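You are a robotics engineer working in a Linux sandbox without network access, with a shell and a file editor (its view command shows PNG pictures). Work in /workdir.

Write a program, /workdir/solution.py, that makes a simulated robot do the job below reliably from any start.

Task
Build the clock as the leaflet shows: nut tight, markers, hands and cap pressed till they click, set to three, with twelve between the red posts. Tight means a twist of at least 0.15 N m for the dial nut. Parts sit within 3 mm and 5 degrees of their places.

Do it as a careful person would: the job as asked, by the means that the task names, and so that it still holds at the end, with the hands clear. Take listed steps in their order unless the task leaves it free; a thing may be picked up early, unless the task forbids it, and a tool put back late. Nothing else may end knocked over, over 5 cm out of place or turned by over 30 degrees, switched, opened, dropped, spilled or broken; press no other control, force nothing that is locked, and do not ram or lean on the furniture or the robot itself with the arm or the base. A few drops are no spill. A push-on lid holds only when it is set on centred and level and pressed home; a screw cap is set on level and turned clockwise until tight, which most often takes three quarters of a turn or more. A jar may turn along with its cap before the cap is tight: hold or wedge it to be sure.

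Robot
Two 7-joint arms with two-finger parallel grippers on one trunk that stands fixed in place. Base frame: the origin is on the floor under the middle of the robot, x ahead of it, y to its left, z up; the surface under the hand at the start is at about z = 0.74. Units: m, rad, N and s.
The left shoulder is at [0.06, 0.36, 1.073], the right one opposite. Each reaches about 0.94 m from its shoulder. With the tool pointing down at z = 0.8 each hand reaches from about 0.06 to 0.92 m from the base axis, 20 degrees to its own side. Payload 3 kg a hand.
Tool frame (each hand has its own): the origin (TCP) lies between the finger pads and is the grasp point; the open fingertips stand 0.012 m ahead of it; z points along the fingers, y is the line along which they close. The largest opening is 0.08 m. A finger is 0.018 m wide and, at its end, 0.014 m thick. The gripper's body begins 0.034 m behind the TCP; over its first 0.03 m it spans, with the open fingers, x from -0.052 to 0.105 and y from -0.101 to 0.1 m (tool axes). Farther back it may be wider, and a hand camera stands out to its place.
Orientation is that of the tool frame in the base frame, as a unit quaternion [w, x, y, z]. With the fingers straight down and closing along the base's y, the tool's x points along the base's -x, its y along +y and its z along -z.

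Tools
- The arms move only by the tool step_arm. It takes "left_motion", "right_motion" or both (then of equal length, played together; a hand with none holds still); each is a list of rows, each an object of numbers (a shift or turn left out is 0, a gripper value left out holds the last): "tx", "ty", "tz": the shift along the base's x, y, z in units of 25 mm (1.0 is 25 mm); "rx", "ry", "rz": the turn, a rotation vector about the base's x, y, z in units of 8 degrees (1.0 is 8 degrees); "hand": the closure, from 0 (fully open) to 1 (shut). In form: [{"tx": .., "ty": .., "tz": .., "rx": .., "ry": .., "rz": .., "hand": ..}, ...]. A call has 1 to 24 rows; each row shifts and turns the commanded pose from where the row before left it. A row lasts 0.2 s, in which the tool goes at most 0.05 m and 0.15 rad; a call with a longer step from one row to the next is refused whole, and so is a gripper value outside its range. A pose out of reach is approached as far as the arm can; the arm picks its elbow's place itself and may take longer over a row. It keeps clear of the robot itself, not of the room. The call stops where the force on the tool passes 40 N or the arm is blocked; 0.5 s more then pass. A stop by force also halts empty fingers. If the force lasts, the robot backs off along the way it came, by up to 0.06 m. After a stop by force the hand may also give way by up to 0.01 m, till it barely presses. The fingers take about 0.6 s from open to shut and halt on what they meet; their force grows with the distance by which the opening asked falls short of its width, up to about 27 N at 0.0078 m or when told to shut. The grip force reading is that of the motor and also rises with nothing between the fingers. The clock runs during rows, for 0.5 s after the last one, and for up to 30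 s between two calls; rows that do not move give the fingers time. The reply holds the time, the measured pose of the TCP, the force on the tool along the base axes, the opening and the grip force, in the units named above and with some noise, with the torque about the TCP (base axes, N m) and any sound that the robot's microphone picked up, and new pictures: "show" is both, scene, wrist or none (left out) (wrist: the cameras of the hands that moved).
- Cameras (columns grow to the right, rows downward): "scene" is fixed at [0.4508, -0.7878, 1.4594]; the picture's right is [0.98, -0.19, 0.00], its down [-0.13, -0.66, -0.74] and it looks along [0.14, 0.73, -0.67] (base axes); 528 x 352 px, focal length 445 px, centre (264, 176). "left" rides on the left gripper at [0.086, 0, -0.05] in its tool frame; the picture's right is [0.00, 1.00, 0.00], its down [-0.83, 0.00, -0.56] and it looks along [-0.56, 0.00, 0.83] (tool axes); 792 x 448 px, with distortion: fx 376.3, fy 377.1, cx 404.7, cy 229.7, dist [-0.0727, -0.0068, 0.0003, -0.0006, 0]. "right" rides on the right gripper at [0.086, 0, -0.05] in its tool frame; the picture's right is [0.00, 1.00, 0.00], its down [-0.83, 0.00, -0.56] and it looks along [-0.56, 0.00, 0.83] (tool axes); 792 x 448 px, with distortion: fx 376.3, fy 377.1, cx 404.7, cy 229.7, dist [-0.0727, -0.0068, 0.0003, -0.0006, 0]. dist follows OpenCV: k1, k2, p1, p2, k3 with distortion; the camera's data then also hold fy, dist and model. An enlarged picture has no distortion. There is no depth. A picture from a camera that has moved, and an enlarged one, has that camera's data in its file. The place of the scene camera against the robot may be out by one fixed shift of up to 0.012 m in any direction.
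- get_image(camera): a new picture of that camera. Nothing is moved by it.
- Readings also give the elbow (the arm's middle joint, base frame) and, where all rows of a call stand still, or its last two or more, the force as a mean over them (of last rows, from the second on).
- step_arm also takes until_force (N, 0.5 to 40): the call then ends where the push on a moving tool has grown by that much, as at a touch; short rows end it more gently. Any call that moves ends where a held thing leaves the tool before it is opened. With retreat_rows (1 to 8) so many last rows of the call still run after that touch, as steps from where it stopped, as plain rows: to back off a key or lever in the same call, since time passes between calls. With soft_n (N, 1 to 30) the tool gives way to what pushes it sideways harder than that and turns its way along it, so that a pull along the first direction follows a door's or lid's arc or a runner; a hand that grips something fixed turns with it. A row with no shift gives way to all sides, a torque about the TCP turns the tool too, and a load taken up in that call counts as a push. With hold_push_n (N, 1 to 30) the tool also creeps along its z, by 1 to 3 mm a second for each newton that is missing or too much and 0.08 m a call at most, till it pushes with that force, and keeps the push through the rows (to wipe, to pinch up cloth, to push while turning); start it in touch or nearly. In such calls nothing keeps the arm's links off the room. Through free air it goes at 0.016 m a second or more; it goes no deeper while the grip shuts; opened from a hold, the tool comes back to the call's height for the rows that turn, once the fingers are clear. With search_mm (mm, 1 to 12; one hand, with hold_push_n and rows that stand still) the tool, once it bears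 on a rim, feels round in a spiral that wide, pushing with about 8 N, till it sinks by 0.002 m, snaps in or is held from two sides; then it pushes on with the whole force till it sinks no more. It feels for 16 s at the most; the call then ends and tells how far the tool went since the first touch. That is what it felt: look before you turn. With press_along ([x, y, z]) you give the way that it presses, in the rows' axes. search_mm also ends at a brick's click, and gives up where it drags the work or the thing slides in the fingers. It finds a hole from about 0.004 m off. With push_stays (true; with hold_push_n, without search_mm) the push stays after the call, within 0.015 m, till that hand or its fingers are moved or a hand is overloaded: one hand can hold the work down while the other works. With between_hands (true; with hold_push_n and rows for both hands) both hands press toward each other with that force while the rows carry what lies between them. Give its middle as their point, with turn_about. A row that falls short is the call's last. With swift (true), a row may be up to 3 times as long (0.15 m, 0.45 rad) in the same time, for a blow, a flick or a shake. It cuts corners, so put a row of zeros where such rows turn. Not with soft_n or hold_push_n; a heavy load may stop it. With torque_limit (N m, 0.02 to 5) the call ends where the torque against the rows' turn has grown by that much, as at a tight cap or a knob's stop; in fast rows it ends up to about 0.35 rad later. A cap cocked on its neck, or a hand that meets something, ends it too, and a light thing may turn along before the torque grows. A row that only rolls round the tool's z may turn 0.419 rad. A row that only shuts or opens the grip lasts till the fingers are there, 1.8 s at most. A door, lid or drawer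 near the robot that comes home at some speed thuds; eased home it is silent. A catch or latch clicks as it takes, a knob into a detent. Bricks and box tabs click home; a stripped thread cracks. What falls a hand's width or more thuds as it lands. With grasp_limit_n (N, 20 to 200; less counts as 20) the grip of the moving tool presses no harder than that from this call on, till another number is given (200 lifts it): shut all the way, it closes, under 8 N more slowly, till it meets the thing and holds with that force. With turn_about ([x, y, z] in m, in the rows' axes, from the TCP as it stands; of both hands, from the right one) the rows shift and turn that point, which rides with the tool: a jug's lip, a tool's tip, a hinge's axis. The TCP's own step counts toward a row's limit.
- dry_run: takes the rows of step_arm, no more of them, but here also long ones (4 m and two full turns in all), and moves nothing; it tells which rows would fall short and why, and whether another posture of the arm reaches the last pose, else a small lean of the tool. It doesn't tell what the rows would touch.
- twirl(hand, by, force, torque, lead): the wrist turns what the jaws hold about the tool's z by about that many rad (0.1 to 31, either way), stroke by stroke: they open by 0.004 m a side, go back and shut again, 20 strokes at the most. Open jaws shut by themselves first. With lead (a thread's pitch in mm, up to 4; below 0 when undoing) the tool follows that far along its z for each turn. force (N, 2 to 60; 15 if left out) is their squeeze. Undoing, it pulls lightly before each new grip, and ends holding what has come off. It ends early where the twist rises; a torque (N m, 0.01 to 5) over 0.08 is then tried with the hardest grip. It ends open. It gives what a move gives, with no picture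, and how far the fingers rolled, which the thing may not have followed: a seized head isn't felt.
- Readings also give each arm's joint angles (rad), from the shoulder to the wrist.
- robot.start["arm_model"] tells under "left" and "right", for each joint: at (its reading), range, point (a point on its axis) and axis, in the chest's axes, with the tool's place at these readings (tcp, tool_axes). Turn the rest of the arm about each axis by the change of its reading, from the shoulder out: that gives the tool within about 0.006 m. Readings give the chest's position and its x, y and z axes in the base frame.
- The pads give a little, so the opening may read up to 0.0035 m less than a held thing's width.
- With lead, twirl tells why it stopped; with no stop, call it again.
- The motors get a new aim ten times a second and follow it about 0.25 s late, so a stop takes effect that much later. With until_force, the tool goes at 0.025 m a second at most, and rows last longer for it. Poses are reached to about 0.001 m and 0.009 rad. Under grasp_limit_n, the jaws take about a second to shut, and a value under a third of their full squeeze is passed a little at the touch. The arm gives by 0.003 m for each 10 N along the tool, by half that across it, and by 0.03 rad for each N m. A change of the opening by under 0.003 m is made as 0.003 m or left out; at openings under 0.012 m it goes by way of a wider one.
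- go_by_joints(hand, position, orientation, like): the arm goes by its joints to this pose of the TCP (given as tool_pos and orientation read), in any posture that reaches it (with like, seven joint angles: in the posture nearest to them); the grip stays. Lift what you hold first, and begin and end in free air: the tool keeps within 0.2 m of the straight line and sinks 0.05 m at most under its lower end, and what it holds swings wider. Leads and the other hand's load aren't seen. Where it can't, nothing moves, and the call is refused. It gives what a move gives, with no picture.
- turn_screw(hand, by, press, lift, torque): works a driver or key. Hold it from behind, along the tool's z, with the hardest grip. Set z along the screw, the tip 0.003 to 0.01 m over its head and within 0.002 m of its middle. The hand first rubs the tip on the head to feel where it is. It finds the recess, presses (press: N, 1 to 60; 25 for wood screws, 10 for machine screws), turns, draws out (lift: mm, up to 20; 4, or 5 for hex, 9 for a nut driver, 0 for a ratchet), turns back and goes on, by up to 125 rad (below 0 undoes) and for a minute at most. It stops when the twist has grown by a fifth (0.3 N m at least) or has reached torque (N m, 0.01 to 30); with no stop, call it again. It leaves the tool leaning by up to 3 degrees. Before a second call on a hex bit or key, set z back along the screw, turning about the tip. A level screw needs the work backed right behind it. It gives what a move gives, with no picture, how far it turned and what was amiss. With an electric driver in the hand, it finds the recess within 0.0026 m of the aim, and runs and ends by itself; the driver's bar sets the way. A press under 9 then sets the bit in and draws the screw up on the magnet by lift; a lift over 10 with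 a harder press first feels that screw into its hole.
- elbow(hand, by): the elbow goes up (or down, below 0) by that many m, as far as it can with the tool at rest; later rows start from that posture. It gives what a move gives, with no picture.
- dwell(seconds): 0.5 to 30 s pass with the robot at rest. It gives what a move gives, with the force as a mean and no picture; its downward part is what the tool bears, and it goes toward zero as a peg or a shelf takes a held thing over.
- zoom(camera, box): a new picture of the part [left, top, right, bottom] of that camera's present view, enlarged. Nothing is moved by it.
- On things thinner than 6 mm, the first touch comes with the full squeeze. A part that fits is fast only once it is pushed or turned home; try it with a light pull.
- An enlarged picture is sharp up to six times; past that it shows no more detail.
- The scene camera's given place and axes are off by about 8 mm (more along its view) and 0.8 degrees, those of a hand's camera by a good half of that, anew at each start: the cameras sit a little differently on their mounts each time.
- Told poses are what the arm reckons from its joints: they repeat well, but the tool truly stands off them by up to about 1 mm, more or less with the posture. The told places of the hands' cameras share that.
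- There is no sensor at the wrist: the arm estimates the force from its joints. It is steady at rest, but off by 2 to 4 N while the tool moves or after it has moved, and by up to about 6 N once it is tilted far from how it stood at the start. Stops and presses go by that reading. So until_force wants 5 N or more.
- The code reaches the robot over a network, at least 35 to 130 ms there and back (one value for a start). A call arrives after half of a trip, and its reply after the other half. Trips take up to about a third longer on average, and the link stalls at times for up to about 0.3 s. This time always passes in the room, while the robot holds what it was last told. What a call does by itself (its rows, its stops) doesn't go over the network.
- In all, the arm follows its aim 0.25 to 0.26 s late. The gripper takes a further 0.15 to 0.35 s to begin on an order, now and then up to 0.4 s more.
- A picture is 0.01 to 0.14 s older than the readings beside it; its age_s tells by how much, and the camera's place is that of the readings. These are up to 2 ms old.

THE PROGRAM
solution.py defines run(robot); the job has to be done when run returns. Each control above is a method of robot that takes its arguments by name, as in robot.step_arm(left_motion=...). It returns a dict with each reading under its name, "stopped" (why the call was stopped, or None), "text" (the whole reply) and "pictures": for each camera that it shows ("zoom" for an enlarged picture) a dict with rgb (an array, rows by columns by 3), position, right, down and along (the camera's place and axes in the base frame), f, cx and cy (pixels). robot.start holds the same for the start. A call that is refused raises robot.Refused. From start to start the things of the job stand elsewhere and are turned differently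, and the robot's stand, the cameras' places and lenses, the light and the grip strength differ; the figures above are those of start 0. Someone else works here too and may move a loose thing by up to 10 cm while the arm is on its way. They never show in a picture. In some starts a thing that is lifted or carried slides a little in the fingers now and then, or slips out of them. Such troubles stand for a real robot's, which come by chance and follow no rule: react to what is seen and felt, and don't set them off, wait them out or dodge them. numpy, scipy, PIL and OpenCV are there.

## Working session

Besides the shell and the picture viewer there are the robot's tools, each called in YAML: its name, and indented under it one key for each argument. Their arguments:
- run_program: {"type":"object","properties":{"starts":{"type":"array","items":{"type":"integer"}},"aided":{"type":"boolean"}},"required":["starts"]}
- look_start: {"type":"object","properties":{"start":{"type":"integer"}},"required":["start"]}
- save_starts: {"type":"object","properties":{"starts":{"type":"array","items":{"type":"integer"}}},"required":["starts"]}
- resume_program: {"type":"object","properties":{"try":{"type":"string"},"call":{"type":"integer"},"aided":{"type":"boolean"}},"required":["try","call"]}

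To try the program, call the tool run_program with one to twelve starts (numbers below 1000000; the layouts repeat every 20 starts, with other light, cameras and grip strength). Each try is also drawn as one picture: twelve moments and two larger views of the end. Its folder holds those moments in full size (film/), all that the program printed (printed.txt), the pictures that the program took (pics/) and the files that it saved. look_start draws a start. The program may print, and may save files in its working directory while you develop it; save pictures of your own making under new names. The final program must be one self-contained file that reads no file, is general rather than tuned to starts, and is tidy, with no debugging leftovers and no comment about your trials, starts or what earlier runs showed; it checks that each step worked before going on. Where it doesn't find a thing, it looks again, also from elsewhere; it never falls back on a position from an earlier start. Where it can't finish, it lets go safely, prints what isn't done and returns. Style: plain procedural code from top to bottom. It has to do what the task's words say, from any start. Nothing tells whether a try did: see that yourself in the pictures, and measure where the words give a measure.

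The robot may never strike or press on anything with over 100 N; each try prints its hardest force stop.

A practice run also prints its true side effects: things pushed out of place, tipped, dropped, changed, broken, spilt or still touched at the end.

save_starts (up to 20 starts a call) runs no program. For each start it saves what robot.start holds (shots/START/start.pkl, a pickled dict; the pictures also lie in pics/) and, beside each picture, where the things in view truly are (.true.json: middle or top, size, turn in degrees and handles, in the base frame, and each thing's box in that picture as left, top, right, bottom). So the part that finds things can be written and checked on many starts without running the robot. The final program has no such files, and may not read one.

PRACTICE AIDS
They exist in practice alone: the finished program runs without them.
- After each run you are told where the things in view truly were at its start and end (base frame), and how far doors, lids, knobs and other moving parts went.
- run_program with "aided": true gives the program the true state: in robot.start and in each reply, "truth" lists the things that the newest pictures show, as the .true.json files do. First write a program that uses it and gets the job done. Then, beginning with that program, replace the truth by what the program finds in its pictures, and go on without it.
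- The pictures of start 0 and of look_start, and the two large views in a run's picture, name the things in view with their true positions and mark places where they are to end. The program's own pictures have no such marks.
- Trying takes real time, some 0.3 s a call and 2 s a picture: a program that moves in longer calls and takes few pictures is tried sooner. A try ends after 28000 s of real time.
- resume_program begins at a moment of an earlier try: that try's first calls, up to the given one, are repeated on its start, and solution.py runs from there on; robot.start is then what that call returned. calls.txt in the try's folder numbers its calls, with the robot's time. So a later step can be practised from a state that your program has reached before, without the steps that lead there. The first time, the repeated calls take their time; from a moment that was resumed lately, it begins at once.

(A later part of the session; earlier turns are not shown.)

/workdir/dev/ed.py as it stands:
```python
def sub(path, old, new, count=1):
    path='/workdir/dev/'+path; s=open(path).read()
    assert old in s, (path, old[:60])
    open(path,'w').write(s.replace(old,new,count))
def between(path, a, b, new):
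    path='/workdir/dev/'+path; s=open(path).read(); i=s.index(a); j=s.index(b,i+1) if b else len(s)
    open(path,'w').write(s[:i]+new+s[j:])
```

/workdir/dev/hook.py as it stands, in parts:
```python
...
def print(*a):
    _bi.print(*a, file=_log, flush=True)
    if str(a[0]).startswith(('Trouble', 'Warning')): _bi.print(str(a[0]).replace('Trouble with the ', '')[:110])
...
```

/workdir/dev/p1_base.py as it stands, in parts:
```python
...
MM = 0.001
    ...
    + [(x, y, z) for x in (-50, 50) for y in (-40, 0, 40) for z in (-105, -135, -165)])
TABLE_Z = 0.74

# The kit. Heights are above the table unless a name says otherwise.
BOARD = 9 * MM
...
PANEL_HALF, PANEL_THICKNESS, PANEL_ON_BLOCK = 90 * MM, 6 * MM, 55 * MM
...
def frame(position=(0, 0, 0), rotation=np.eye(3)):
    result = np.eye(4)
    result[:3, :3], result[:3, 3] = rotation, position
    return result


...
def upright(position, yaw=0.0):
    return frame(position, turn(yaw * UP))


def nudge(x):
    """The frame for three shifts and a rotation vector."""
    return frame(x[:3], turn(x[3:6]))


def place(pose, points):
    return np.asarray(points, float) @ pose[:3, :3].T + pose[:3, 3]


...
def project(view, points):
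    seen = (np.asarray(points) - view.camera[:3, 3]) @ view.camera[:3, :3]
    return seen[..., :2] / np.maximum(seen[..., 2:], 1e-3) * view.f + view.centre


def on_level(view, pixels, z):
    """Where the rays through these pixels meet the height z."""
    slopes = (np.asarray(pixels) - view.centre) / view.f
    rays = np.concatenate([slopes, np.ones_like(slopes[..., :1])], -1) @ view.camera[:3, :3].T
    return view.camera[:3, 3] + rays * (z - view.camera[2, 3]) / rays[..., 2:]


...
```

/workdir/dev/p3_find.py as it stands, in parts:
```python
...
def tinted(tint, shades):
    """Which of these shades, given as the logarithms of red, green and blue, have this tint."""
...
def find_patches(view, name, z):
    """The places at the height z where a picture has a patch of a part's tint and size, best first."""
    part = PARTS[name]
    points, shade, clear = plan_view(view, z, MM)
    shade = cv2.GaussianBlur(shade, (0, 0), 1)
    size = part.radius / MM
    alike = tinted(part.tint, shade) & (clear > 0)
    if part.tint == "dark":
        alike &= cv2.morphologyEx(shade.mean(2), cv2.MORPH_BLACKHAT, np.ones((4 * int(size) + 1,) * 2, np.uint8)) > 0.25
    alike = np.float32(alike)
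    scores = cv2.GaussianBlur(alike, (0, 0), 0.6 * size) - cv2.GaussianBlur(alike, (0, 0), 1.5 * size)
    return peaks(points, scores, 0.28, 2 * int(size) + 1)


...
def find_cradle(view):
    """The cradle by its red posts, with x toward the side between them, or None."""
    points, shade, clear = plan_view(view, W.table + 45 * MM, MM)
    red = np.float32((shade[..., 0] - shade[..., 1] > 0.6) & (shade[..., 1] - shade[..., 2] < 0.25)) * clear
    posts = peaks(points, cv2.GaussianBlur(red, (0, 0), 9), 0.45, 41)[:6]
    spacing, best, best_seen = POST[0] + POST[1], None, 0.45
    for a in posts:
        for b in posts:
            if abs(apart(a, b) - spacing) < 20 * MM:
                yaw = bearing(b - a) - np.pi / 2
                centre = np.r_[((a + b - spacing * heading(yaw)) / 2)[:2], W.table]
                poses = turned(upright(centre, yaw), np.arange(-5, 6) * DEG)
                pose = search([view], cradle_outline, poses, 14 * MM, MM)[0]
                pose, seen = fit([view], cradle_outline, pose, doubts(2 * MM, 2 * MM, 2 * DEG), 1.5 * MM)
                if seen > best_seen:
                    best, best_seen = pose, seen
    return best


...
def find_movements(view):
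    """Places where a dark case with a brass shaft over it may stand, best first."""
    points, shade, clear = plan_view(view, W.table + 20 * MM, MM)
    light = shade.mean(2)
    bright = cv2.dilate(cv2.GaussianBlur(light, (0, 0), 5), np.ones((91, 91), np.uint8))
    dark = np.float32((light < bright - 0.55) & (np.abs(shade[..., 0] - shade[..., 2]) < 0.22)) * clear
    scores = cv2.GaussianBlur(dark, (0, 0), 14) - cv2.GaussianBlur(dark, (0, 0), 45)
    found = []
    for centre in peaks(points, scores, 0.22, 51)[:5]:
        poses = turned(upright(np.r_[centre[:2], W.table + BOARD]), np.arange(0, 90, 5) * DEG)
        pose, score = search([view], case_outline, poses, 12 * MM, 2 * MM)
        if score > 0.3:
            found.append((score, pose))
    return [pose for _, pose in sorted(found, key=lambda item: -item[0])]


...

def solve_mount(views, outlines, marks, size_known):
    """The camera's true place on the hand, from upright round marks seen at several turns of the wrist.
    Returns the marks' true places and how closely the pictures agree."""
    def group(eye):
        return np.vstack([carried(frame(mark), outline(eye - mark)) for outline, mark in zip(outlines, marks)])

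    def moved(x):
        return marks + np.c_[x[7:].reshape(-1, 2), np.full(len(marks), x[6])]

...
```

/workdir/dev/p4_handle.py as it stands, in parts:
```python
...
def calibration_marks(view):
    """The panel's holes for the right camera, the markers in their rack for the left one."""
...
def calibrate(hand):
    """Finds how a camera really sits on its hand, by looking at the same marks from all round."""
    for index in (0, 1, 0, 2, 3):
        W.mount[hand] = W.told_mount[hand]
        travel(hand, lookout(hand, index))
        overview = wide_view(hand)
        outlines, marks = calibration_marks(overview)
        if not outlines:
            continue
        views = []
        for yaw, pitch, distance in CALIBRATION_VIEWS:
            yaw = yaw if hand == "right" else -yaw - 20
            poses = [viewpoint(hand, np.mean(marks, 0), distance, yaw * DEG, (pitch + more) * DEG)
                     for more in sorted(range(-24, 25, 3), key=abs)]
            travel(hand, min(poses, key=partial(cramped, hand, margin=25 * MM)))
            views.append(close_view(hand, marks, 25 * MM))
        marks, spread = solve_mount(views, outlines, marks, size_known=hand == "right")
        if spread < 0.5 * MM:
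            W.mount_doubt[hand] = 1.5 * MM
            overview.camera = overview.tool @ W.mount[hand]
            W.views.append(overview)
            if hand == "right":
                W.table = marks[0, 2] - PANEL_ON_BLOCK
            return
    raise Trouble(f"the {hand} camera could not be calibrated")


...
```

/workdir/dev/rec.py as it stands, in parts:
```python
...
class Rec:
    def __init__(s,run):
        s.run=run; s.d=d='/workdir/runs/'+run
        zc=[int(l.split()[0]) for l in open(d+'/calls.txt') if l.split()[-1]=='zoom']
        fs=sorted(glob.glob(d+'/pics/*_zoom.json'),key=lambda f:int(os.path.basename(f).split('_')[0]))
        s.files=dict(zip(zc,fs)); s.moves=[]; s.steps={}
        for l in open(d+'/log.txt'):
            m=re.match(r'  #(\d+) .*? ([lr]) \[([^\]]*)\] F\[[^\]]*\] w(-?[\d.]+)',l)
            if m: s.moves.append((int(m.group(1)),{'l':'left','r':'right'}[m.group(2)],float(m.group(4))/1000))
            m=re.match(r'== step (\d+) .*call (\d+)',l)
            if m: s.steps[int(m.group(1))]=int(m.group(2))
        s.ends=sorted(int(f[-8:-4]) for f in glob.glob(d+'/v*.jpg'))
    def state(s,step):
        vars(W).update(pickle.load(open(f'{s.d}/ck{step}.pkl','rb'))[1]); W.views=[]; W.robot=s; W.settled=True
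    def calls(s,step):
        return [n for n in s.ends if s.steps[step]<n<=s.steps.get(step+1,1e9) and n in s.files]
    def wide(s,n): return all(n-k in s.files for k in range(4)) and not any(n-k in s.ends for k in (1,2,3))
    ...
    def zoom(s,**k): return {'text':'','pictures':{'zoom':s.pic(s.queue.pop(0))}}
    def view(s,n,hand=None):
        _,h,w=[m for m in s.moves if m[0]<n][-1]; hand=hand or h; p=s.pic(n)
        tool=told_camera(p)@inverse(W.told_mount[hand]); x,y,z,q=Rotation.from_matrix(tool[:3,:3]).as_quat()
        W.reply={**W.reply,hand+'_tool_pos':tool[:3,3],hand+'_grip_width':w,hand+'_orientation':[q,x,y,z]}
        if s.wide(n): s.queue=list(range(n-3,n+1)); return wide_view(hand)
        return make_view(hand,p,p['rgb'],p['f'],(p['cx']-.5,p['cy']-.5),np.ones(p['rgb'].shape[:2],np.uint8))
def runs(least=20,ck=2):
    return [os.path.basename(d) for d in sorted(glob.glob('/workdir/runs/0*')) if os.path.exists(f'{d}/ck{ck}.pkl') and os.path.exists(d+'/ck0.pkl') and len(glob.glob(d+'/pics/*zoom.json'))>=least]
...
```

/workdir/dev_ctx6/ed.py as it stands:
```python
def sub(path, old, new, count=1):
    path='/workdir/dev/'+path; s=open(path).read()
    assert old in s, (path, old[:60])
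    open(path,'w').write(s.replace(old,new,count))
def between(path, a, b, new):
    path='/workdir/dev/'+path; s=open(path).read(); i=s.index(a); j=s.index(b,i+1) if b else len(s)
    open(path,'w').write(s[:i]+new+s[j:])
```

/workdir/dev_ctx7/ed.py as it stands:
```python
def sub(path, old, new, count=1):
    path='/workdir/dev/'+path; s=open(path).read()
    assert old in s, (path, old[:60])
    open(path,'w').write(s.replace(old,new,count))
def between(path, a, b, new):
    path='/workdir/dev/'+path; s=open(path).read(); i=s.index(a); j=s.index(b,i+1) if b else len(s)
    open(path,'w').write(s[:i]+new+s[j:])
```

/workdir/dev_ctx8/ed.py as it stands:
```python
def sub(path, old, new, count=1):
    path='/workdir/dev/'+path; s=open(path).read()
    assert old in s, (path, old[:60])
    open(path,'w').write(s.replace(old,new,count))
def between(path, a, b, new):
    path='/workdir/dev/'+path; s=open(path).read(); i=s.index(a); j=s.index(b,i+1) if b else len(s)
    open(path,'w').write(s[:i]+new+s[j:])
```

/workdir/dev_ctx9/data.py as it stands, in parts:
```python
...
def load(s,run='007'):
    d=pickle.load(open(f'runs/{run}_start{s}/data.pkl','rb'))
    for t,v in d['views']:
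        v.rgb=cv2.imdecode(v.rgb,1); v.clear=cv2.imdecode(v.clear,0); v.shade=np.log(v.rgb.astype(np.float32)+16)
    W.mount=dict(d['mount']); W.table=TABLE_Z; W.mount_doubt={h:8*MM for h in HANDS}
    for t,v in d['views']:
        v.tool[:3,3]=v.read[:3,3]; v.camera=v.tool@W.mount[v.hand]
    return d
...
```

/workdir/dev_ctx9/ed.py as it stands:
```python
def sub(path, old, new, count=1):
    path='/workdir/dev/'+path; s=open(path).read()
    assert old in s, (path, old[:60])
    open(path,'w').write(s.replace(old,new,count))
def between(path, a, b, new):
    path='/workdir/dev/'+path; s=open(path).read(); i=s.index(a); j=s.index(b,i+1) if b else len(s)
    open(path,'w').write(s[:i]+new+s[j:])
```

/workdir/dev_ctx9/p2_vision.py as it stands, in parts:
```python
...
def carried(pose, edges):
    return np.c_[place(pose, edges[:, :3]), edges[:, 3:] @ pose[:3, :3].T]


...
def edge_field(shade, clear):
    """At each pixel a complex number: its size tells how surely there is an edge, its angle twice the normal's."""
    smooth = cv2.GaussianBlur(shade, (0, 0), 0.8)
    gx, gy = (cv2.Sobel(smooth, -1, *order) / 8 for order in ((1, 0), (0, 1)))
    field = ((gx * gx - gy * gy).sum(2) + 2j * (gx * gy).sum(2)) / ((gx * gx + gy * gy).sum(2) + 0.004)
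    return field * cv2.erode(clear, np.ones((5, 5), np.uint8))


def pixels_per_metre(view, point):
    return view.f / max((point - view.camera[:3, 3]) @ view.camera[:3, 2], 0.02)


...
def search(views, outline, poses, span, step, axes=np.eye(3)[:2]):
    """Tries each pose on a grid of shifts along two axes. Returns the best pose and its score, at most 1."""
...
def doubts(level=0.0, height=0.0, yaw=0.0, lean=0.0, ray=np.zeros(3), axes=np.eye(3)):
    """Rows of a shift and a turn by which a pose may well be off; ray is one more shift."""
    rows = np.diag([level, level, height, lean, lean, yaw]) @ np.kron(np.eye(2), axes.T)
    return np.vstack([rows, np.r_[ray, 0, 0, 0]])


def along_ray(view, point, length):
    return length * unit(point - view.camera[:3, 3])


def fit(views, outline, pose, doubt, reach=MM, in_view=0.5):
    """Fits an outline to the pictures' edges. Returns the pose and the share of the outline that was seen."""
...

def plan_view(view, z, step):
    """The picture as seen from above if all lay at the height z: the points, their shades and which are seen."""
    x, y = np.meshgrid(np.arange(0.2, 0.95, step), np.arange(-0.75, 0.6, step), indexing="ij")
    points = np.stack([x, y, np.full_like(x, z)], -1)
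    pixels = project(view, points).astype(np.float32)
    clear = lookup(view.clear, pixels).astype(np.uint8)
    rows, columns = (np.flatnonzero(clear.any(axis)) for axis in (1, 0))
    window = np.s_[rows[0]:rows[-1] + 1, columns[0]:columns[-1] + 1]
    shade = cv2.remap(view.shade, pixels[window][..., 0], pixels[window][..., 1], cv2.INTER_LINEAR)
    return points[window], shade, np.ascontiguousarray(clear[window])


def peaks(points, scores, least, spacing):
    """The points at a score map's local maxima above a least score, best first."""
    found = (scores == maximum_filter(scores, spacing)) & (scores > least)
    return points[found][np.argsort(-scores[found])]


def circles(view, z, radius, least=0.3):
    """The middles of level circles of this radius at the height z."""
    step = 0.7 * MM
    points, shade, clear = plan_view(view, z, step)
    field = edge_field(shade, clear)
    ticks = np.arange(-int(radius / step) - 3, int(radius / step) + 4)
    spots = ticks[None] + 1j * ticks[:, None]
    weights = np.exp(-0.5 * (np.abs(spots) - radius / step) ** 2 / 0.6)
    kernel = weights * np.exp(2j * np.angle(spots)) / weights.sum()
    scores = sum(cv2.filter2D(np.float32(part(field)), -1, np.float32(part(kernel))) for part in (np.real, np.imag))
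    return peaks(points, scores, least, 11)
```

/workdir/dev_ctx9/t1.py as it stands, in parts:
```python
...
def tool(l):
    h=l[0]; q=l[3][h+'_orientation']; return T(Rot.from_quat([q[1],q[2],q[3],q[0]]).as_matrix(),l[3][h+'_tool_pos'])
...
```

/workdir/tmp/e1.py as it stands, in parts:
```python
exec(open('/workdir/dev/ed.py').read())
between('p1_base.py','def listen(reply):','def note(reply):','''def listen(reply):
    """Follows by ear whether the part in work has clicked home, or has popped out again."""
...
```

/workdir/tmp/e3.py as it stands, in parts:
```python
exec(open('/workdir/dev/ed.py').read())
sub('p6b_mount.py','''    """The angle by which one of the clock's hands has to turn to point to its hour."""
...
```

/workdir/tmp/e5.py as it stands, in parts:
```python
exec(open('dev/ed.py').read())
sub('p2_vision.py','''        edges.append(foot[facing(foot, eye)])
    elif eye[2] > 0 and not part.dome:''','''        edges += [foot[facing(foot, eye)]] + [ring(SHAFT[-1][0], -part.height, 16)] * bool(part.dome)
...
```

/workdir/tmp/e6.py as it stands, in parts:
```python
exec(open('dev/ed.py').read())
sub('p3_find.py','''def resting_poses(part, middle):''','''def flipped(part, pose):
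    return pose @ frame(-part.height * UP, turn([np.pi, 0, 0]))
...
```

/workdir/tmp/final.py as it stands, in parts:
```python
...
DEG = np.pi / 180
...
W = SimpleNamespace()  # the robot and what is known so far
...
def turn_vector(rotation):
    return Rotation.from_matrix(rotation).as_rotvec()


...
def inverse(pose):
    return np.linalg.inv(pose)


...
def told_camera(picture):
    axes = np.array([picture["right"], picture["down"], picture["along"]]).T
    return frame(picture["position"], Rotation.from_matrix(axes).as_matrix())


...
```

```bash
cd /workdir; cat > dev/t36.py <<'EOF'
exec(open('/workdir/dev/rec.py').read())
_ls=least_squares
def least_squares(f,x0,**k):
    r=_ls(f,x0,**k); print('   ls',r.nfev,r.status,len(r.fun),round(r.cost,2),r.x[:3]*1000,r.x[3:6]/DEG,r.x[6]*1000); return r
for run in sys.argv[1:]:
    r=Rec(run); r.state(2); old=W.mount['right'].copy(); t0=W.table; r.state(0)
    print(len(r.files),len(glob.glob(r.d+'/pics/*zoom.json')),sum(l.split()[-1]=='zoom' for l in open(r.d+'/calls.txt')))
    c=r.calls(0)[-6:]; print(c,[os.path.basename(r.files[n]) for n in c])
    outlines,marks=calibration_marks(r.view(c[0],'right'))
    views=[r.view(n,'right') for n in c[1:]]
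    for v in views: print(v.tool[:3,3]*1000)
    m,spread=solve_mount(views,outlines,marks,True)
    D=inverse(W.told_mount['right'])@old; print('run had',D[:3,3]*1000,turn_vector(D[:3,:3])/DEG)
EOF
python3 dev/t36.py 055_start120 055_start125; sed -n 2,12p runs/055_start120/log.txt | cut -c1-130
```

```text
210 210 210
[8, 12, 16, 19, 23, 27] ['009_zoom.json', '014_zoom.json', '018_zoom.json', '022_zoom.json', '027_zoom.json', '032_zoom.json']
[ 674.99 -354.85  931.71]
[ 590.49 -365.55  956.72]
[ 690.18 -365.82  912.7 ]
[ 686.72 -340.83  910.38]
[ 691.04 -364.73  930.91]
   ls 56 2 123 57.99 [-37.29  30.7  -16.  ] [  5.71   8.94 -11.97] 9.891127063111462
   ls 29 2 105 12.5 [ 24.99 -18.86   9.93] [-4.29 -6.3   4.01] -9.572516427029111
run had [ -6.4   -0.19 -11.68] [ 0.    0.14 -0.29]
122 122 122
[8, 12, 16, 19, 23, 27] ['009_zoom.json', '014_zoom.json', '019_zoom.json', '022_zoom.json', '027_zoom.json', '032_zoom.json']
[ 679.85 -351.71  930.5 ]
[ 596.06 -358.99  957.17]
[ 695.51 -358.95  911.53]
[ 688.39 -331.75  909.36]
[ 690.11 -359.41  930.49]
   ls 23 2 153 0.31 [ 0.17 -0.94  9.24] [-0.17  0.85 -0.36] 0.045897045153483175
   ls 5 2 153 0.31 [-0.02 -0.02 -0.02] [-0.01  0.    0.  ] 0.007554833392018072
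run had [-0.15 -0.52  6.11] [-0.3   0.82 -0.2 ]
  #2 t2 step_arm 4  l [ 499.7  351.  1200. ] F[ 0. -1.  0.] w80.0 
  #3 t4 step_arm 3  r [ 510.2 -299.9 1080.1] F[ 1.  2. -1.] w80.0 
  #9 t7 step_arm 6  r [ 675.2 -355.   933.3] F[-2.  2.  0.] w80.0 
  #10 t10 go_by_joints 0 [-0.16  0.41  0.13  1.88  0.17  0.94  1.08] r [ 675.9 -356.4  931.5] F[-1.  1. -2.] w80.0 
  #13 t12 step_arm 3  r [ 590.6 -365.5  956.2] F[-1.  1.  2.] w80.0 
  #14 t14 go_by_joints 0 [-0.14  0.05  0.13  2.37 -0.01  0.57 -0.01] r [ 590.6 -365.6  956.7] F[ 1.  1. -0.] w80.0 
  #17 t17 step_arm 4  r [ 690.8 -365.9  913.3] F[-1. -0. -0.] w80.0 
  #20 t19 step_arm 4  r [ 685.5 -341.7  910.5] F[ 0.  0. -0.] w80.0 
  #21 t22 go_by_joints 0 [ 0.31  0.51 -0.2   1.8  -0.38  1.01 -1.04] r [ 685.8 -341.1  910.7] F[-0.  2. -2.] w80.0 
  #24 t25 step_arm 4  r [ 689.6 -365.9  931.2] F[ 0.  2. -2.] w80.0 
  #25 t27 go_by_joints 0 [ 0.01  0.34 -0.02  2.06 -0.12  0.55 -2.71] r [ 690.1 -366.3  931. ] F[ 0.  1. -1.] w80.0 
```

```bash
cd /workdir; cat > tmp/e.py <<'EOF'
exec(open('/workdir/dev/ed.py').read())
between('p3_find.py','def solve_mount(',None,'''def sight_marks(view, outlines, marks, span):
    """Yields the number and pixel of each mark that a picture shows. The marks are first matched as a group."""
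    def group(eye):
        return np.vstack([carried(frame(offset), outline(eye - offset)) for outline, offset in zip(outlines, marks - middle)])

    middle = marks.mean(0)
    poses = [frame(middle + along_ray(view, middle, depth)) for depth in np.linspace(-0.7, 0.7, 7) * span]
    pose = search([view], group, poses, span, span / 16)[0]
    pose = fit([view], group, pose, doubts(2 * MM, 0, DEG, DEG, along_ray(view, middle, 5 * MM)), 2 * MM)[0]
    for index, (outline, mark) in enumerate(zip(outlines, place(pose, marks - middle))):
        pose = search([view], outline, [frame(mark)], 1.5 * MM, 0.5 * MM)[0]
        pose, seen = fit([view], outline, pose, doubts(MM, ray=along_ray(view, mark, 2 * MM)))
        if seen > 0.6:
            yield index, project(view, pose[:3, 3])


def solve_mount(views, outlines, marks, rigid):
    """The camera's true place on the hand, from upright round marks seen at several turns of the wrist. Either the
    marks' pattern is known (rigid) or their height. Returns their true places and how closely the pictures agree."""
    def moved(x):
        if rigid:
            return place(upright(marks.mean(0) + x[6:9], x[9]), marks - marks.mean(0))
        return marks + np.c_[x[6:].reshape(-1, 2), np.zeros(len(marks))]

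    def misses(x):
        for view in views:
            view.camera = view.tool @ W.told_mount[hand] @ nudge(x)
        places = moved(x)
        off = [(project(view, places[index]) - pixel) / pixels_per_metre(view, places[index])
               for view, index, pixel in sightings]
        return np.r_[np.ravel(off), 0.01 * x[:6], 0.001 * x[6:]] / MM

    hand, x, spread = views[0].hand, np.zeros(10 if rigid else 6 + 2 * len(marks)), np.inf
    for span in (24 * MM, 4 * MM):
        sightings = [(view, *sighting) for view in views for sighting in sight_marks(view, outlines, moved(x), span)]
        if len(sightings) < 0.6 * len(views) * len(marks):
            return marks, np.inf
        x = least_squares(misses, x, loss="soft_l1", f_scale=0.3, x_scale=MM).x
        spread = np.percentile(np.abs(misses(x)[:2 * len(sightings)]), 85) * MM
    print("   mount", x[:3] * 1000, x[3:6] / DEG, len(sightings), "of", len(views) * len(marks), round(spread * 1000, 2))
    W.mount[hand] = W.told_mount[hand] @ nudge(x)
    return moved(x), spread
''')
sub('p4_handle.py','size_known=hand == "right"','rigid=hand == "right"')
between('p2_vision.py','def plan_view(','def circles(','''def plan_view(view, z, step):
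    """The picture as seen from above if all lay at the height z, with rows along x and columns along y."""
    height, width = view.clear.shape
    pixels = np.float32([(0, 0), (width, 0), (width, height), (0, height)])
    corners = on_level(view, pixels, z)[:, :2]
    low, high = np.maximum(corners.min(0), WORK_AREA[0]), np.minimum(corners.max(0), WORK_AREA[1])
    warp = cv2.getPerspectiveTransform(pixels, np.float32((corners - low)[:, ::-1] / step))
    size = np.maximum((high - low) / step, 1).astype(int)[::-1].tolist()
    return SimpleNamespace(origin=np.r_[low, z], step=step, shade=cv2.warpPerspective(view.shade, warp, size),
                           clear=cv2.warpPerspective(view.clear, warp, size, flags=cv2.INTER_NEAREST))


def peaks(plan, scores, least, spacing):
    """The points at the local maxima of scores over a plan view that exceed a least score, best first."""
    found = (scores == maximum_filter(scores, spacing)) & (scores > least)
    return plan.origin + plan.step * np.argwhere(found[..., None])[np.argsort(-scores[found])]


''')
between('p2_vision.py','def circles(',None,'''def circles(view, z, radius, least=0.3):
    """The middles of level circles of this radius at the height z."""
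    plan = plan_view(view, z, 0.7 * MM)
    field, size = edge_field(plan.shade, plan.clear), radius / plan.step
    ticks = np.arange(-int(size) - 3, int(size) + 4)
    spots = ticks[None] + 1j * ticks[:, None]
    weights = np.exp(-0.5 * (np.abs(spots) - size) ** 2 / 0.6)
    kernel = weights * np.exp(2j * np.angle(spots)) / weights.sum()
    scores = sum(cv2.filter2D(np.float32(part(field)), -1, np.float32(part(kernel))) for part in (np.real, np.imag))
    return peaks(plan, scores, least, 11)
''')
sub('p1_base.py','TABLE_Z = 0.74\n','TABLE_Z = 0.74\nWORK_AREA = ((0.2, -0.75), (0.95, 0.6))  # the corners of the area in which things are looked for\n')
sub('p3_find.py','''    points, shade, clear = plan_view(view, z, MM)
    shade = cv2.GaussianBlur(shade, (0, 0), 1)
    size = part.radius / MM
    alike = tinted(part.tint, shade) & (clear > 0)''','''    plan = plan_view(view, z, MM)
    shade, size = cv2.GaussianBlur(plan.shade, (0, 0), 1), part.radius / MM
    alike = tinted(part.tint, shade) & (plan.clear > 0)''')
sub('p3_find.py','peaks(points, scores, 0.28,','peaks(plan, scores, 0.28,')
sub('p3_find.py','''    points, shade, clear = plan_view(view, z, MM)
    light = shade[..., 2]
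    depth = cv2.morphologyEx(light, cv2.MORPH_BLACKHAT, np.ones((13, 13), np.uint8)) * clear
    holes = peaks(points,''','''    plan = plan_view(view, z, MM)
    depth = cv2.morphologyEx(plan.shade[..., 2], cv2.MORPH_BLACKHAT, np.ones((13, 13), np.uint8)) * plan.clear
    holes = peaks(plan,''')
sub('p3_find.py','''    points, shade, clear = plan_view(view, W.table + 45 * MM, MM)
    red = np.float32((shade[..., 0] - shade[..., 1] > 0.6) & (shade[..., 1] - shade[..., 2] < 0.25)) * clear
    posts = peaks(points,''','''    plan = plan_view(view, W.table + 45 * MM, MM)
    red = np.float32((plan.shade[..., 0] - plan.shade[..., 1] > 0.6) & (plan.shade[..., 1] - plan.shade[..., 2] < 0.25)) * plan.clear
    posts = peaks(plan,''')
sub('p3_find.py','''    points, shade, clear = plan_view(view, W.table + 20 * MM, MM)
    light = shade.mean(2)''','''    plan = plan_view(view, W.table + 20 * MM, MM)
    light = plan.shade.mean(2)''')
sub('p3_find.py','(np.abs(shade[..., 0] - shade[..., 2]) < 0.22)) * clear','(np.abs(plan.shade[..., 0] - plan.shade[..., 2]) < 0.22)) * plan.clear')
sub('p3_find.py','peaks(points, scores, 0.22, 51)','peaks(plan, scores, 0.22, 51)')
EOF
python3 tmp/e.py; grep -n "points, s\|plan_view" dev/p*.py; cat > dev/t35.py <<'EOF'
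exec(open('/workdir/dev/rec.py').read())
import builtins; _l=[]
def print(*a,**k):
    if str(a[0]).startswith('   '): _l.append(' '.join(map(str,a[-4:])))
    else: builtins.print(*a,**k)
for run in sys.argv[1:] or runs():
    r=Rec(run); r.state(2); old=dict(W.mount); t0=W.table; r.state(0); out=''
    for step,h in enumerate(('right','left')):
        c=r.calls(step)[-6:]
        if [r.wide(n) for n in c]!=[True]+[False]*5: out+=' skip'; continue
        outlines,marks=calibration_marks(r.view(c[0],h))
        if not outlines: out+=' NO MARKS'; continue
        views=[r.view(n,h) for n in c[1:]]; _l.append('FAIL')
        m,spread=solve_mount(views,outlines,marks,h=='right')
        D=inverse(old[h])@W.mount[h]
        if h=='right': W.table=m[0,2]-PANEL_ON_BLOCK; out+=' T%.1f'%(W.table*1000-740)
        out+=f" | {_l[-1]} d{np.linalg.norm(D[:3,3])*1000:.1f} {np.linalg.norm(turn_vector(D[:3,:3]))/DEG:.1f}"
    print(run[:3],run[9:],out,flush=True)
EOF
time python3 dev/t35.py > tmp/cal.txt; cat tmp/cal.txt | paste - - | column -t -s$'\t'
```

```text
dev/p2_vision.py:311:def plan_view(view, z, step):
dev/p2_vision.py:331:    plan = plan_view(view, z, 0.7 * MM)
dev/p3_find.py:49:    plan = plan_view(view, z, MM)
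dev/p3_find.py:141:    plan = plan_view(view, z, MM)
dev/p3_find.py:159:    plan = plan_view(view, W.table + 45 * MM, MM)
dev/p3_find.py:185:    plan = plan_view(view, W.table + 20 * MM, MM)
real	6m30.452s
user	9m34.889s
sys	0m12.807s
bash: column: command not found
```

```bash
cd /workdir; sed 's/ of /\//g' tmp/cal.txt
```

```text
026 21  NO MARKS NO MARKS
026 22  NO MARKS NO MARKS
026 24  NO MARKS NO MARKS
026 25  NO MARKS NO MARKS
026 27  NO MARKS NO MARKS
026 28  NO MARKS | FAIL d5.3 0.2
026 30  NO MARKS NO MARKS
026 31  NO MARKS | FAIL d9.3 0.4
026 32  NO MARKS | FAIL d6.4 0.7
026 33  NO MARKS NO MARKS
029 35  T-0.0 | 60/60 0.1 d1.0 0.2 | 55/55 0.17 d1.3 0.4
029 36  T-0.1 | 60/60 0.1 d1.9 0.3 | 60/60 0.09 d1.2 0.3
029 37  T-0.2 | 60/60 0.1 d1.3 0.2 | 60/65 0.18 d1.5 0.4
029 38  T-0.0 | 60/60 0.1 d0.7 0.5 | 60/60 0.12 d2.0 0.3
029 39  T-0.8 | 60/60 0.14 d2.2 0.4 | 60/60 0.23 d3.9 0.8
029 41  T-0.2 | 60/60 0.11 d0.9 0.1 | 60/60 0.11 d2.6 0.4
029 47  T-0.3 | 60/60 0.14 d1.2 0.1 | 60/70 0.17 d0.9 0.2
029 50  T0.8 | 60/60 0.13 d1.0 0.6 | 60/60 0.14 d0.5 0.2
032 50  T0.8 | 60/60 0.15 d0.8 0.3 | 60/60 0.14 d0.6 0.1
037 59  T-0.1 | 60/60 0.17 d0.8 0.2 | 60/60 0.06 d0.8 0.2
040 55  T-0.0 | 60/60 0.17 d0.7 0.3 | 50/50 0.12 d2.1 0.7
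040 56  T0.6 | 60/60 0.11 d1.3 0.2 | 60/60 0.15 d1.0 0.1
040 57  T0.3 | 60/60 0.19 d1.2 0.1 | 60/65 0.09 d2.6 0.3
040 58  T0.3 | 60/60 0.12 d1.3 0.1 | 60/65 0.13 d1.2 0.2
040 61  T0.4 | 60/60 0.06 d1.0 0.2 | 60/60 0.14 d2.3 0.4
040 64  T-0.1 | 60/60 0.15 d1.7 0.1 | 60/60 0.18 d0.9 0.0
040 65  T0.3 | 60/60 0.16 d0.7 0.3 | 55/60 0.13 d1.6 0.2
040 67  T0.3 | 60/60 0.1 d1.7 0.2 | 60/70 0.24 d1.8 0.2
040 70  T0.6 | 60/60 0.11 d0.9 0.4 | 60/60 0.15 d1.1 0.3
040 73  T-0.4 | 60/60 0.11 d2.0 0.2 | 60/60 0.2 d2.3 0.3
042 67  T-0.1 | 60/60 0.12 d1.5 0.1 | 60/60 0.23 d1.5 0.7
047 80  T-0.0 | 60/60 0.14 d1.5 0.4 | 60/65 0.16 d2.4 0.3
047 82  T0.6 | 60/60 0.14 d1.8 0.1 | 61/65 0.18 d2.0 0.5
047 83  T-0.5 | 60/60 0.08 d1.7 0.3 | 60/65 0.17 d2.6 0.5
047 86  T-0.1 | 60/60 0.1 d2.0 0.3 | 60/65 0.2 d1.0 0.3
047 88  T0.4 | 60/60 0.12 d1.2 0.5 | 60/60 0.15 d0.8 0.1
047 89  T-0.4 | 60/60 0.06 d2.6 0.8 | 60/60 0.2 d4.0 0.3
047 91  T0.9 | 60/60 0.17 d1.8 0.3 | 60/65 0.16 d2.1 0.2
047 92  T-0.5 | 60/60 0.24 d1.7 0.4 | 60/65 0.13 d2.0 0.4
047 94  T-0.2 | 60/60 0.16 d1.1 0.1 | 60/60 0.15 d1.5 0.4
047 99  T-0.0 | 60/60 0.09 d1.4 0.1 | 60/65 0.15 d1.7 0.2
051 101  T-0.3 | 60/60 0.27 d2.7 0.3 | 60/60 0.17 d2.4 0.5
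051 103  T0.9 | 60/60 0.21 d1.8 0.2 | 59/60 0.16 d1.5 0.2
051 106  T-0.1 | 60/60 0.15 d0.6 0.2 | 60/65 0.14 d3.2 0.2
051 108  T0.5 | 60/60 0.11 d0.5 0.0 | 60/60 0.18 d1.1 0.2
051 109  T-0.1 | 60/60 0.1 d0.4 0.3 | 60/60 0.14 d1.9 0.4
051 110  T0.3 | 60/60 0.07 d0.8 0.1 | 60/60 0.11 d0.6 0.1
051 114  T-0.6 | 60/60 0.15 d0.7 0.2 | 60/60 0.12 d2.8 0.2
051 116  T-0.4 | 60/60 0.17 d1.7 0.2 | 60/60 0.23 d1.3 0.4
051 117  T-0.3 | 60/60 0.14 d1.7 0.3 | 60/60 0.19 d2.4 0.7
051 119  NO MARKS | 60/60 0.16 d1.6 0.2
055 120  T0.1 | 60/60 0.23 d0.9 0.1 | 60/65 0.15 d1.3 0.1
055 121  T0.2 | 60/60 0.17 d1.6 0.2 | 60/60 0.12 d1.8 0.2
055 123  T0.3 | 60/60 0.13 d1.4 0.3 | 60/60 0.17 d2.7 0.5
055 125  T0.1 | 60/60 0.1 d3.1 0.2 | 60/60 0.16 d2.2 0.2
055 126  T0.0 | 60/60 0.08 d1.1 0.4 | 60/65 0.28 d1.1 0.2
055 128  T0.9 | 60/60 0.2 d1.2 0.1 | 60/60 0.16 d1.7 0.2
055 129  T0.4 | 60/60 0.12 d2.7 0.9 | 60/60 0.17 d2.2 0.3
055 132  T-0.8 | 60/60 0.12 d1.1 0.1 | 60/60 0.16 d4.4 0.7
055 134  T0.6 | 60/60 0.21 d0.9 0.6 | 60/60 0.24 d1.7 0.2
055 136  T0.2 | 60/60 0.1 d1.3 0.1 | 60/60 0.11 d2.2 0.2
055 137  T-0.2 | 60/60 0.17 d1.3 0.2 skip
055 139  T0.2 | 60/60 0.24 d1.9 0.4 | 60/60 0.24 d1.3 0.6
```

```bash
cd /workdir; cat > dev/t36.py <<'EOF'
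exec(open('/workdir/dev/rec.py').read())
for run in sys.argv[1:]:
    r=Rec(run); r.state(0)
    for step,h in enumerate(('right','left')):
      for n in r.calls(step)[-5:]:
        v=r.view(n,h); u=pickle.load(open(f'{r.d}/v{n:04d}.pkl','rb'))
        d=u.tool[:3,3]-v.tool[:3,3]
        print(run,h,n,d*1000,v.tool[:3,:3].T@d*1000,turn_vector(u.tool[:3,:3]@v.tool[:3,:3].T)/DEG,u.f-v.f,u.centre-v.centre)
EOF
python3 dev/t36.py 047_start89 047_start91
```

```text
047_start89 right 12 [1.35 0.34 0.4 ] [-0.06  1.38 -0.42] [0. 0. 0.] 0.0 [0. 0.]
047_start89 right 16 [ 0.31 -0.32 -0.21] [-0.28 -0.32  0.25] [0. 0. 0.] 0.0 [0. 0.]
047_start89 right 19 [-0.02  0.28  0.23] [ 0.09  0.28 -0.22] [0. 0. 0.] 0.0 [0. 0.]
047_start89 right 23 [-0.32 -1.46  0.36] [1.5  0.06 0.3 ] [0. 0. 0.] 0.0 [0. 0.]
047_start89 right 27 [ 1.11 -1.83  0.31] [1.7  1.33 0.04] [0. 0. 0.] 0.0 [0. 0.]
047_start89 left 39 [ 0.24  1.08 -0.08] [-0.98  0.51 -0.13] [0. 0. 0.] 0.0 [0. 0.]
047_start89 left 43 [-0.12  0.12  0.09] [ 0.14  0.07 -0.11] [0. 0. 0.] 0.0 [0. 0.]
047_start89 left 46 [-0.1  -0.17 -0.23] [-0.03 -0.2   0.23] [0. 0. 0.] 0.0 [0. 0.]
047_start89 left 50 [-1.22  0.08 -0.34] [-0.26 -1.22  0.26] [0. 0. 0.] 0.0 [0. 0.]
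047_start89 left 54 [-1.19  1.2   0.11] [-1.14 -1.2  -0.36] [0. 0. 0.] 0.0 [0. 0.]
047_start91 right 12 [-0.98  0.72  0.26] [ 1.04 -0.67 -0.04] [0. 0. 0.] 0.0 [0. 0.]
047_start91 right 16 [-0.38 -0.21 -0.24] [ 0.41 -0.21  0.19] [0. 0. 0.] 0.0 [0. 0.]
047_start91 right 19 [ 0.   -0.16  0.34] [ 0.1  -0.16 -0.32] [0. 0. 0.] 0.0 [0. 0.]
047_start91 right 23 [1.06 1.1  0.52] [-0.93 -0.85 -1.02] [0. 0. 0.] 0.0 [0. 0.]
047_start91 right 27 [0.85 2.02 0.56] [ 0.23 -2.19 -0.53] [0. 0. 0.] 0.0 [0. 0.]
047_start91 left 39 [-0.47  0.26 -0.24] [0.05 0.52 0.25] [0. 0. 0.] 0.0 [0. 0.]
047_start91 left 43 [ 0.51 -0.14  0.36] [-0.57  0.05 -0.28] [0. 0. 0.] 0.0 [0. 0.]
047_start91 left 46 [ 0.77  0.   -0.04] [-0.7   0.27 -0.18] [0. 0. 0.] 0.0 [0. 0.]
047_start91 left 50 [ 0.39 -1.57 -0.2 ] [-1.43  0.66 -0.45] [0. 0. 0.] 0.0 [0. 0.]
047_start91 left 54 [-0.83 -1.84 -0.04] [-0.81  1.84 -0.13] [0. 0. 0.] 0.0 [0. 0.]
```

```bash
cd /workdir; cat > tmp/e.py <<'EOF'
exec(open('/workdir/dev/ed.py').read())
sub('rec.py',"float(m.group(4))/1000))","float(m.group(4))/1000,np.array(m.group(3).split(),float)/1000))")
sub('rec.py',"_,h,w=[m for m in s.moves if m[0]<n][-1]","_,h,w,_=[m for m in s.moves if m[0]<n][-1]")
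sub('rec.py',"tool=told_camera(p)@inverse(W.told_mount[hand]); x","tool=s.tool(hand,p); x")
sub('rec.py',"    def view(s,n,hand=None):","""    def tool(s,hand,p):
        if hand not in s.off:
            A=[];b=[]
            for n in s.ends:
                m=[m for m in s.moves if m[0]<n]
                if n in s.files and m and m[-1][1]==hand and n-m[-1][0]<=2:
                    c=told_camera(json.load(open(s.files[n]))); A.append(np.c_[(c@inverse(W.told_mount[hand]))[:3,:3],np.eye(3)]); b.append(c[:3,3]-m[-1][3])
            A=np.vstack(A); b=np.concatenate(b); x0=np.r_[W.told_mount[hand][:3,3],0,0,0]
            s.off[hand]=least_squares(lambda x:np.r_[(A@x-b)*1000,(x-x0)*30],x0,loss='cauchy',f_scale=.3,x_scale=1e-3).x
        c=told_camera(p); t=c@inverse(W.told_mount[hand]); x=s.off[hand]; t[:3,3]=c[:3,3]-t[:3,:3]@x[:3]-x[3:]; return t
    def view(s,n,hand=None):""")
sub('rec.py',"s.moves=[];","s.moves=[]; s.off={};")
EOF
python3 tmp/e.py; python3 dev/t36.py 047_start89 | cut -c1-60 | head -10; sed -i 's/for run in sys.argv\[1:\] or runs():/for run in sys.argv[1:] or [r for r in runs() if r[:3] in ("047","051","055")]:/' dev/t35.py; OMP_NUM_THREADS=1 python3 dev/t35.py | sed 's/ of /\//g'
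```

```text
047_start89 right 12 [-0.03  0.09  0.22] [ 0.14 -0.   -0.2 ]
047_start89 right 16 [ 0.07 -0.49 -0.17] [-0.05 -0.49  0.18]
047_start89 right 19 [-0.    0.1  -0.02] [-0.01  0.1   0.02]
047_start89 right 23 [-0.01 -0.05  0.01] [0.05 0.   0.01] [0
047_start89 right 27 [-0.01  0.06  0.13] [-0.   -0.06 -0.14]
047_start89 left 39 [ 0.03  0.19 -0.04] [-0.17  0.11  0.  ] 
047_start89 left 43 [ 0.11  0.11 -0.1 ] [-0.05  0.14  0.11] 
047_start89 left 46 [-0.03 -0.12 -0.12] [-0.05 -0.12  0.11] 
047_start89 left 50 [-0.01  0.1  -0.14] [ 0.03 -0.03  0.17] 
047_start89 left 54 [0.13 0.08 0.15] [ 0.16 -0.08 -0.12] [0.
047 80  T-0.2 | 60/60 0.13 d1.3 0.4 | 61/65 0.16 d2.0 0.3
047 82  T1.0 | 60/60 0.15 d0.6 0.1 | 60/65 0.2 d2.6 0.5
047 83  T-0.6 | 60/60 0.08 d1.1 0.3 | 60/60 0.16 d1.7 0.4
047 86  T0.2 | 60/60 0.1 d0.8 0.3 | 60/65 0.19 d1.6 0.4
047 88  T0.1 | 60/60 0.12 d1.1 0.5 | 60/60 0.13 d0.6 0.2
047 89  T0.3 | 60/60 0.06 d1.5 0.8 | 60/60 0.14 d1.0 0.3
047 91  T1.1 | 60/60 0.17 d2.0 0.3 | 60/65 0.2 d4.2 0.4
047 92  T-0.6 | 60/60 0.24 d1.0 0.4 | 62/70 0.15 d1.4 0.1
047 94  T-0.1 | 60/60 0.16 d0.4 0.1 | 60/60 0.15 d1.4 0.5
047 99  T0.0 | 60/60 0.09 d0.2 0.1 | 60/65 0.2 d1.3 0.3
051 101  T-0.5 | 60/60 0.27 d1.1 0.3 | 60/60 0.17 d1.3 0.5
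051 103  T1.0 | 60/60 0.21 d0.8 0.2 | 60/65 0.17 d2.2 0.4
051 106  T0.4 | 60/60 0.15 d0.6 0.2 | 60/65 0.1 d0.6 0.1
051 108  T0.6 | 60/60 0.11 d0.4 0.0 | 60/60 0.19 d0.5 0.2
051 109  T0.4 | 60/60 0.1 d0.6 0.3 | 60/60 0.13 d1.1 0.3
051 110  T0.4 | 60/60 0.07 d0.5 0.1 | 60/60 0.12 d0.4 0.0
051 114  T-0.7 | 60/60 0.15 d0.7 0.2 | 60/60 0.12 d2.4 0.2
051 116  T-0.3 | 60/60 0.18 d0.3 0.2 | 60/60 0.16 d1.4 0.5
051 117  T0.6 | 60/60 0.15 d0.9 0.3 | 60/60 0.16 d2.2 0.7
051 119  T0.6 | 60/60 0.07 d1.2 0.1 | 60/60 0.16 d2.2 0.3
055 120  T-0.6 | 60/60 0.23 d0.9 0.1 | 60/65 0.19 d2.5 0.2
055 121  T-0.1 | 60/60 0.17 d0.5 0.2 | 60/60 0.12 d0.8 0.2
055 123  T0.9 | 60/60 0.13 d1.0 0.3 | 60/60 0.16 d1.1 0.5
055 125  T-0.1 | 60/60 0.1 d4.0 0.2 | 60/60 0.16 d1.9 0.3
055 126  T0.0 | 60/60 0.08 d0.9 0.4 | 60/65 0.28 d1.1 0.2
055 128  T0.8 | 60/60 0.2 d0.4 0.1 | 60/60 0.2 d1.2 0.3
055 129  T0.1 | 60/60 0.12 d1.9 0.9 | 60/60 0.15 d1.5 0.3
055 132  T-0.8 | 60/60 0.12 d0.6 0.1 | 60/60 0.14 d2.3 0.6
055 134  T0.3 | 60/60 0.21 d1.3 0.6 | 60/60 0.25 d1.5 0.2
055 136  T-0.1 | 60/60 0.1 d0.7 0.1 | 60/60 0.12 d2.0 0.2
055 137  T-0.7 | 60/60 0.17 d0.7 0.2 skip
055 139  T-0.3 | 60/60 0.23 d0.8 0.4 | 60/60 0.25 d2.6 0.7
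```

```bash
cd /workdir; cat > tmp/e.py <<'EOF'
exec(open('/workdir/dev/ed.py').read())
sub('p3_find.py',"np.r_[np.ravel(off), 0.01 * x[:6], 0.001 * x[6:]] / MM","np.r_[np.ravel(off), 0.02 * x[:6], 0.001 * x[6:], places[0, 2] - marks[0, 2]] / MM")
sub('p3_find.py','''Either the
    marks' pattern is known (rigid) or their height. Returns their true places and how closely the pictures agree."""''','''The marks'
    height is about known; if rigid, so is their pattern. Returns their true places and how closely the pictures agree."""''')
EOF
python3 tmp/e.py; OMP_NUM_THREADS=1 python3 dev/t35.py $(cd runs; ls -d 055_*) | sed 's/ of /\//g'; grep -n "^   \|Trouble\|== step" runs/055_start129/log.txt | sed -n '/step 6/,/step 7/p' | cut -c1-150;  sed -n '/step 6/,/step 7/p' runs/055_start129/log.txt | grep "twirl\|torque_limit" | cut -c1-330
```

```text
055 120  T-0.3 | 60/60 0.23 d0.9 0.2 | 60/65 0.16 d1.4 0.2
055 121  T-0.1 | 60/60 0.17 d0.5 0.2 | 60/60 0.11 d0.7 0.2
055 123  T0.5 | 60/60 0.14 d0.8 0.3 | 60/60 0.19 d1.5 0.4
055 125  T-0.0 | 60/60 0.11 d4.0 0.2 | 60/60 0.17 d1.7 0.2
055 126  T0.0 | 60/60 0.08 d0.9 0.4 | 60/65 0.25 d1.2 0.2
055 128  T0.4 | 60/60 0.2 d0.3 0.1 | 60/60 0.16 d0.7 0.2
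055 129  T0.1 | 60/60 0.11 d1.8 0.9 | 60/65 0.18 d1.7 0.3
055 132  T-0.5 | 60/60 0.12 d0.4 0.1 | 60/60 0.13 d1.7 0.5
055 134  T0.1 | 60/60 0.22 d1.3 0.6 | 60/60 0.24 d1.7 0.1
055 136  T-0.1 | 60/60 0.11 d0.7 0.1 | 60/60 0.12 d1.9 0.2
055 137  T-0.3 | 60/60 0.19 d0.5 0.1 skip
055 139  T-0.1 | 60/60 0.23 d0.7 0.4 | 60/60 0.23 d2.4 0.5
201:== step 6 dial nut call 275 real 640 elbow y 0.40
205:   part dial nut [663.86  99.15 760.43] 0.84 True
207:   part dial nut [663.52  99.51 759.99] 0.81 True
211:   grip [ 0.66 -0.01  3.74] -15 False
216:   dial [-0.5   1.24  0.17] 1.0
217:   held -0.9 [0.12 0.4  3.76] 0.0 0.7
219:   held -0.75 [0.21 0.38 3.74] 0.0 0.62
220:   shaft [ 1.5  -0.9  -0.22] 0.78 0.58
223:   down [-0.32 -0.14  6.17]
232:   dial [-2.25  0.06  0.17] 0.99
233:   shaft [ 1.35  0.01 -0.04] 0.64 0.8
234:   sits [-0.04  0.    4.15] 0.68 0.51
246:   dial [-1.85 -0.56 -0.22] 0.97
247:   shaft [ 0.53 -0.42  0.  ] 0.68 0.81
248:   sits [-0.14 -0.11  1.31] 0.64 0.5
259:   dial [-0.87  0.71  0.2 ] 0.97
260:   shaft [ 1.06 -0.53 -0.02] 0.75 0.81
261:   sits [-0.01 -0.15  0.18] 0.6 0.5
273:   dial [-1.2   0.21 -0.14] 0.97
274:   shaft [ 0.91 -0.66 -0.  ] 0.79 0.81
275:   sits [ 0.02 -0.05  0.18] 0.67 0.5
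284:   dial [-1.24  0.9   0.09] 0.97
285:   shaft [ 1.82 -0.64  0.01] 0.64 0.79
286:   sits [-0.06  0.07 -0.85] 0.52 0.49
298:   dial [-2.12  0.5   0.01] 0.96
299:   shaft [ 0.89 -0.63 -0.01] 0.71 0.79
300:   sits [-0.   -0.04  0.33] 0.67 0.51
309:   dial [-0.74  0.68  0.04] 0.97
310:   shaft [ 0.98 -0.61  0.  ] 0.71 0.78
311:   sits [ 0.02 -0.06  0.26] 0.68 0.51
317:   twist -2.3 True
320:Trouble with the dial nut: the dial nut does not come tight
324:   cradle [ 649.23 -114.26  741.06] -173.5 0.77
327:   dial [-1.28  0.11  0.44] 0.97
328:   shaft [-0.31 -0.7  -0.01] 0.71 0.78
329:   sits [-0.03 -0.02  0.5 ] 0.6 0.51
331:   dial [0.45 0.88 0.22] 0.98
332:   shaft [-0.08 -0.48 -0.01] 0.5 0.81
333:   sits [-0.04 -0.21  0.38] 0.62 0.5
339:   twist -1.3 True
345:   dial [-0.27  0.42  0.16] 0.97
346:   shaft [ 0.14 -0.6  -0.04] 0.79 0.83
347:   sits [-0.12 -0.07  0.41] 0.65 0.51
348:== step 7 large marker 1 call 421 real 1279 elbow y 0.26
  #299 t568 twirl 0 {'by': 12, 'force': 15, 'torque': 0.24, 'lead': 1.0} l [ 651.6 -114.4  821.4] F[-0. -1. -1.] w34.4 fingers rolled: 12.008 strokes: 5
  #312 t649 twirl 0 {'by': 31, 'force': 15, 'torque': 0.24, 'lead': 0.5} l [ 650.2 -115.6  815.4] F[-0. -1. -0.] w34.4 fingers rolled: 20.071 strokes: 7
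  #326 t740 twirl 0 {'by': 31, 'force': 15, 'torque': 0.24, 'lead': 0.5} l [ 649.3 -115.2  818.6] F[ 1. -2. -0.] w33.8 fingers rolled: 20.071 strokes: 7
  #339 t822 twirl 0 {'by': 31, 'force': 15, 'torque': 0.24, 'lead': 0.5} l [ 649.1 -114.9  818.4] F[ 0. -1. -1.] w35.6 fingers rolled: 16.93 strokes: 6
  #353 t907 twirl 0 {'by': 31, 'force': 15, 'torque': 0.24, 'lead': 0.5} l [ 648.8 -115.   816.3] F[-1. -2.  0.] w34.8 fingers rolled: 6.702 strokes: 8
  #364 t987 twirl 0 {'by': 31, 'force': 15, 'torque': 0.24, 'lead': 0.5} l [ 649.8 -115.   818.7] F[-0. -1. -0.] w34.8 fingers rolled: 14.818 strokes: 7
  #378 t1068 twirl 0 {'by': 31, 'force': 15, 'torque': 0.24, 'lead': 0.5} l [ 649.4 -115.4  816.1] F[-0. -1. -0.] w34.6 fingers rolled: 10.594 strokes: 8
  #389 t1156 twirl 0 {'by': 31, 'force': 15, 'torque': 0.24, 'lead': 0.5} l [ 649.9 -115.4  816.4] F[-1. -2. -1.] w34.4 fingers rolled: 9.338 strokes: 9 stopped: the twist at the wrist rose to the torque asked for
  #391 t1159 step_arm 5 {'torque_limit': 0.24} l [ 649.8 -115.4  816.4] F[-1. -0. -1.] w21.6 stopped in row 3 (left hand): the torque grew by the amount asked; the commanded pose is now the measured one
  #411 t1248 twirl 0 {'by': 31, 'force': 15, 'torque': 0.24, 'lead': 0.5} l [ 649.6 -115.6  818.2] F[-0. -1. -2.] w34.2 fingers rolled: 11.781 strokes: 7 stopped: the twist at the wrist rose to the torque asked for
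  #413 t1250 step_arm 5 {'torque_limit': 0.24} l [ 649.5 -115.6  818.2] F[ 0. -1. -0.] w21.2 stopped in row 2 (left hand): the torque grew by the amount asked; the commanded pose is now the measured one
```

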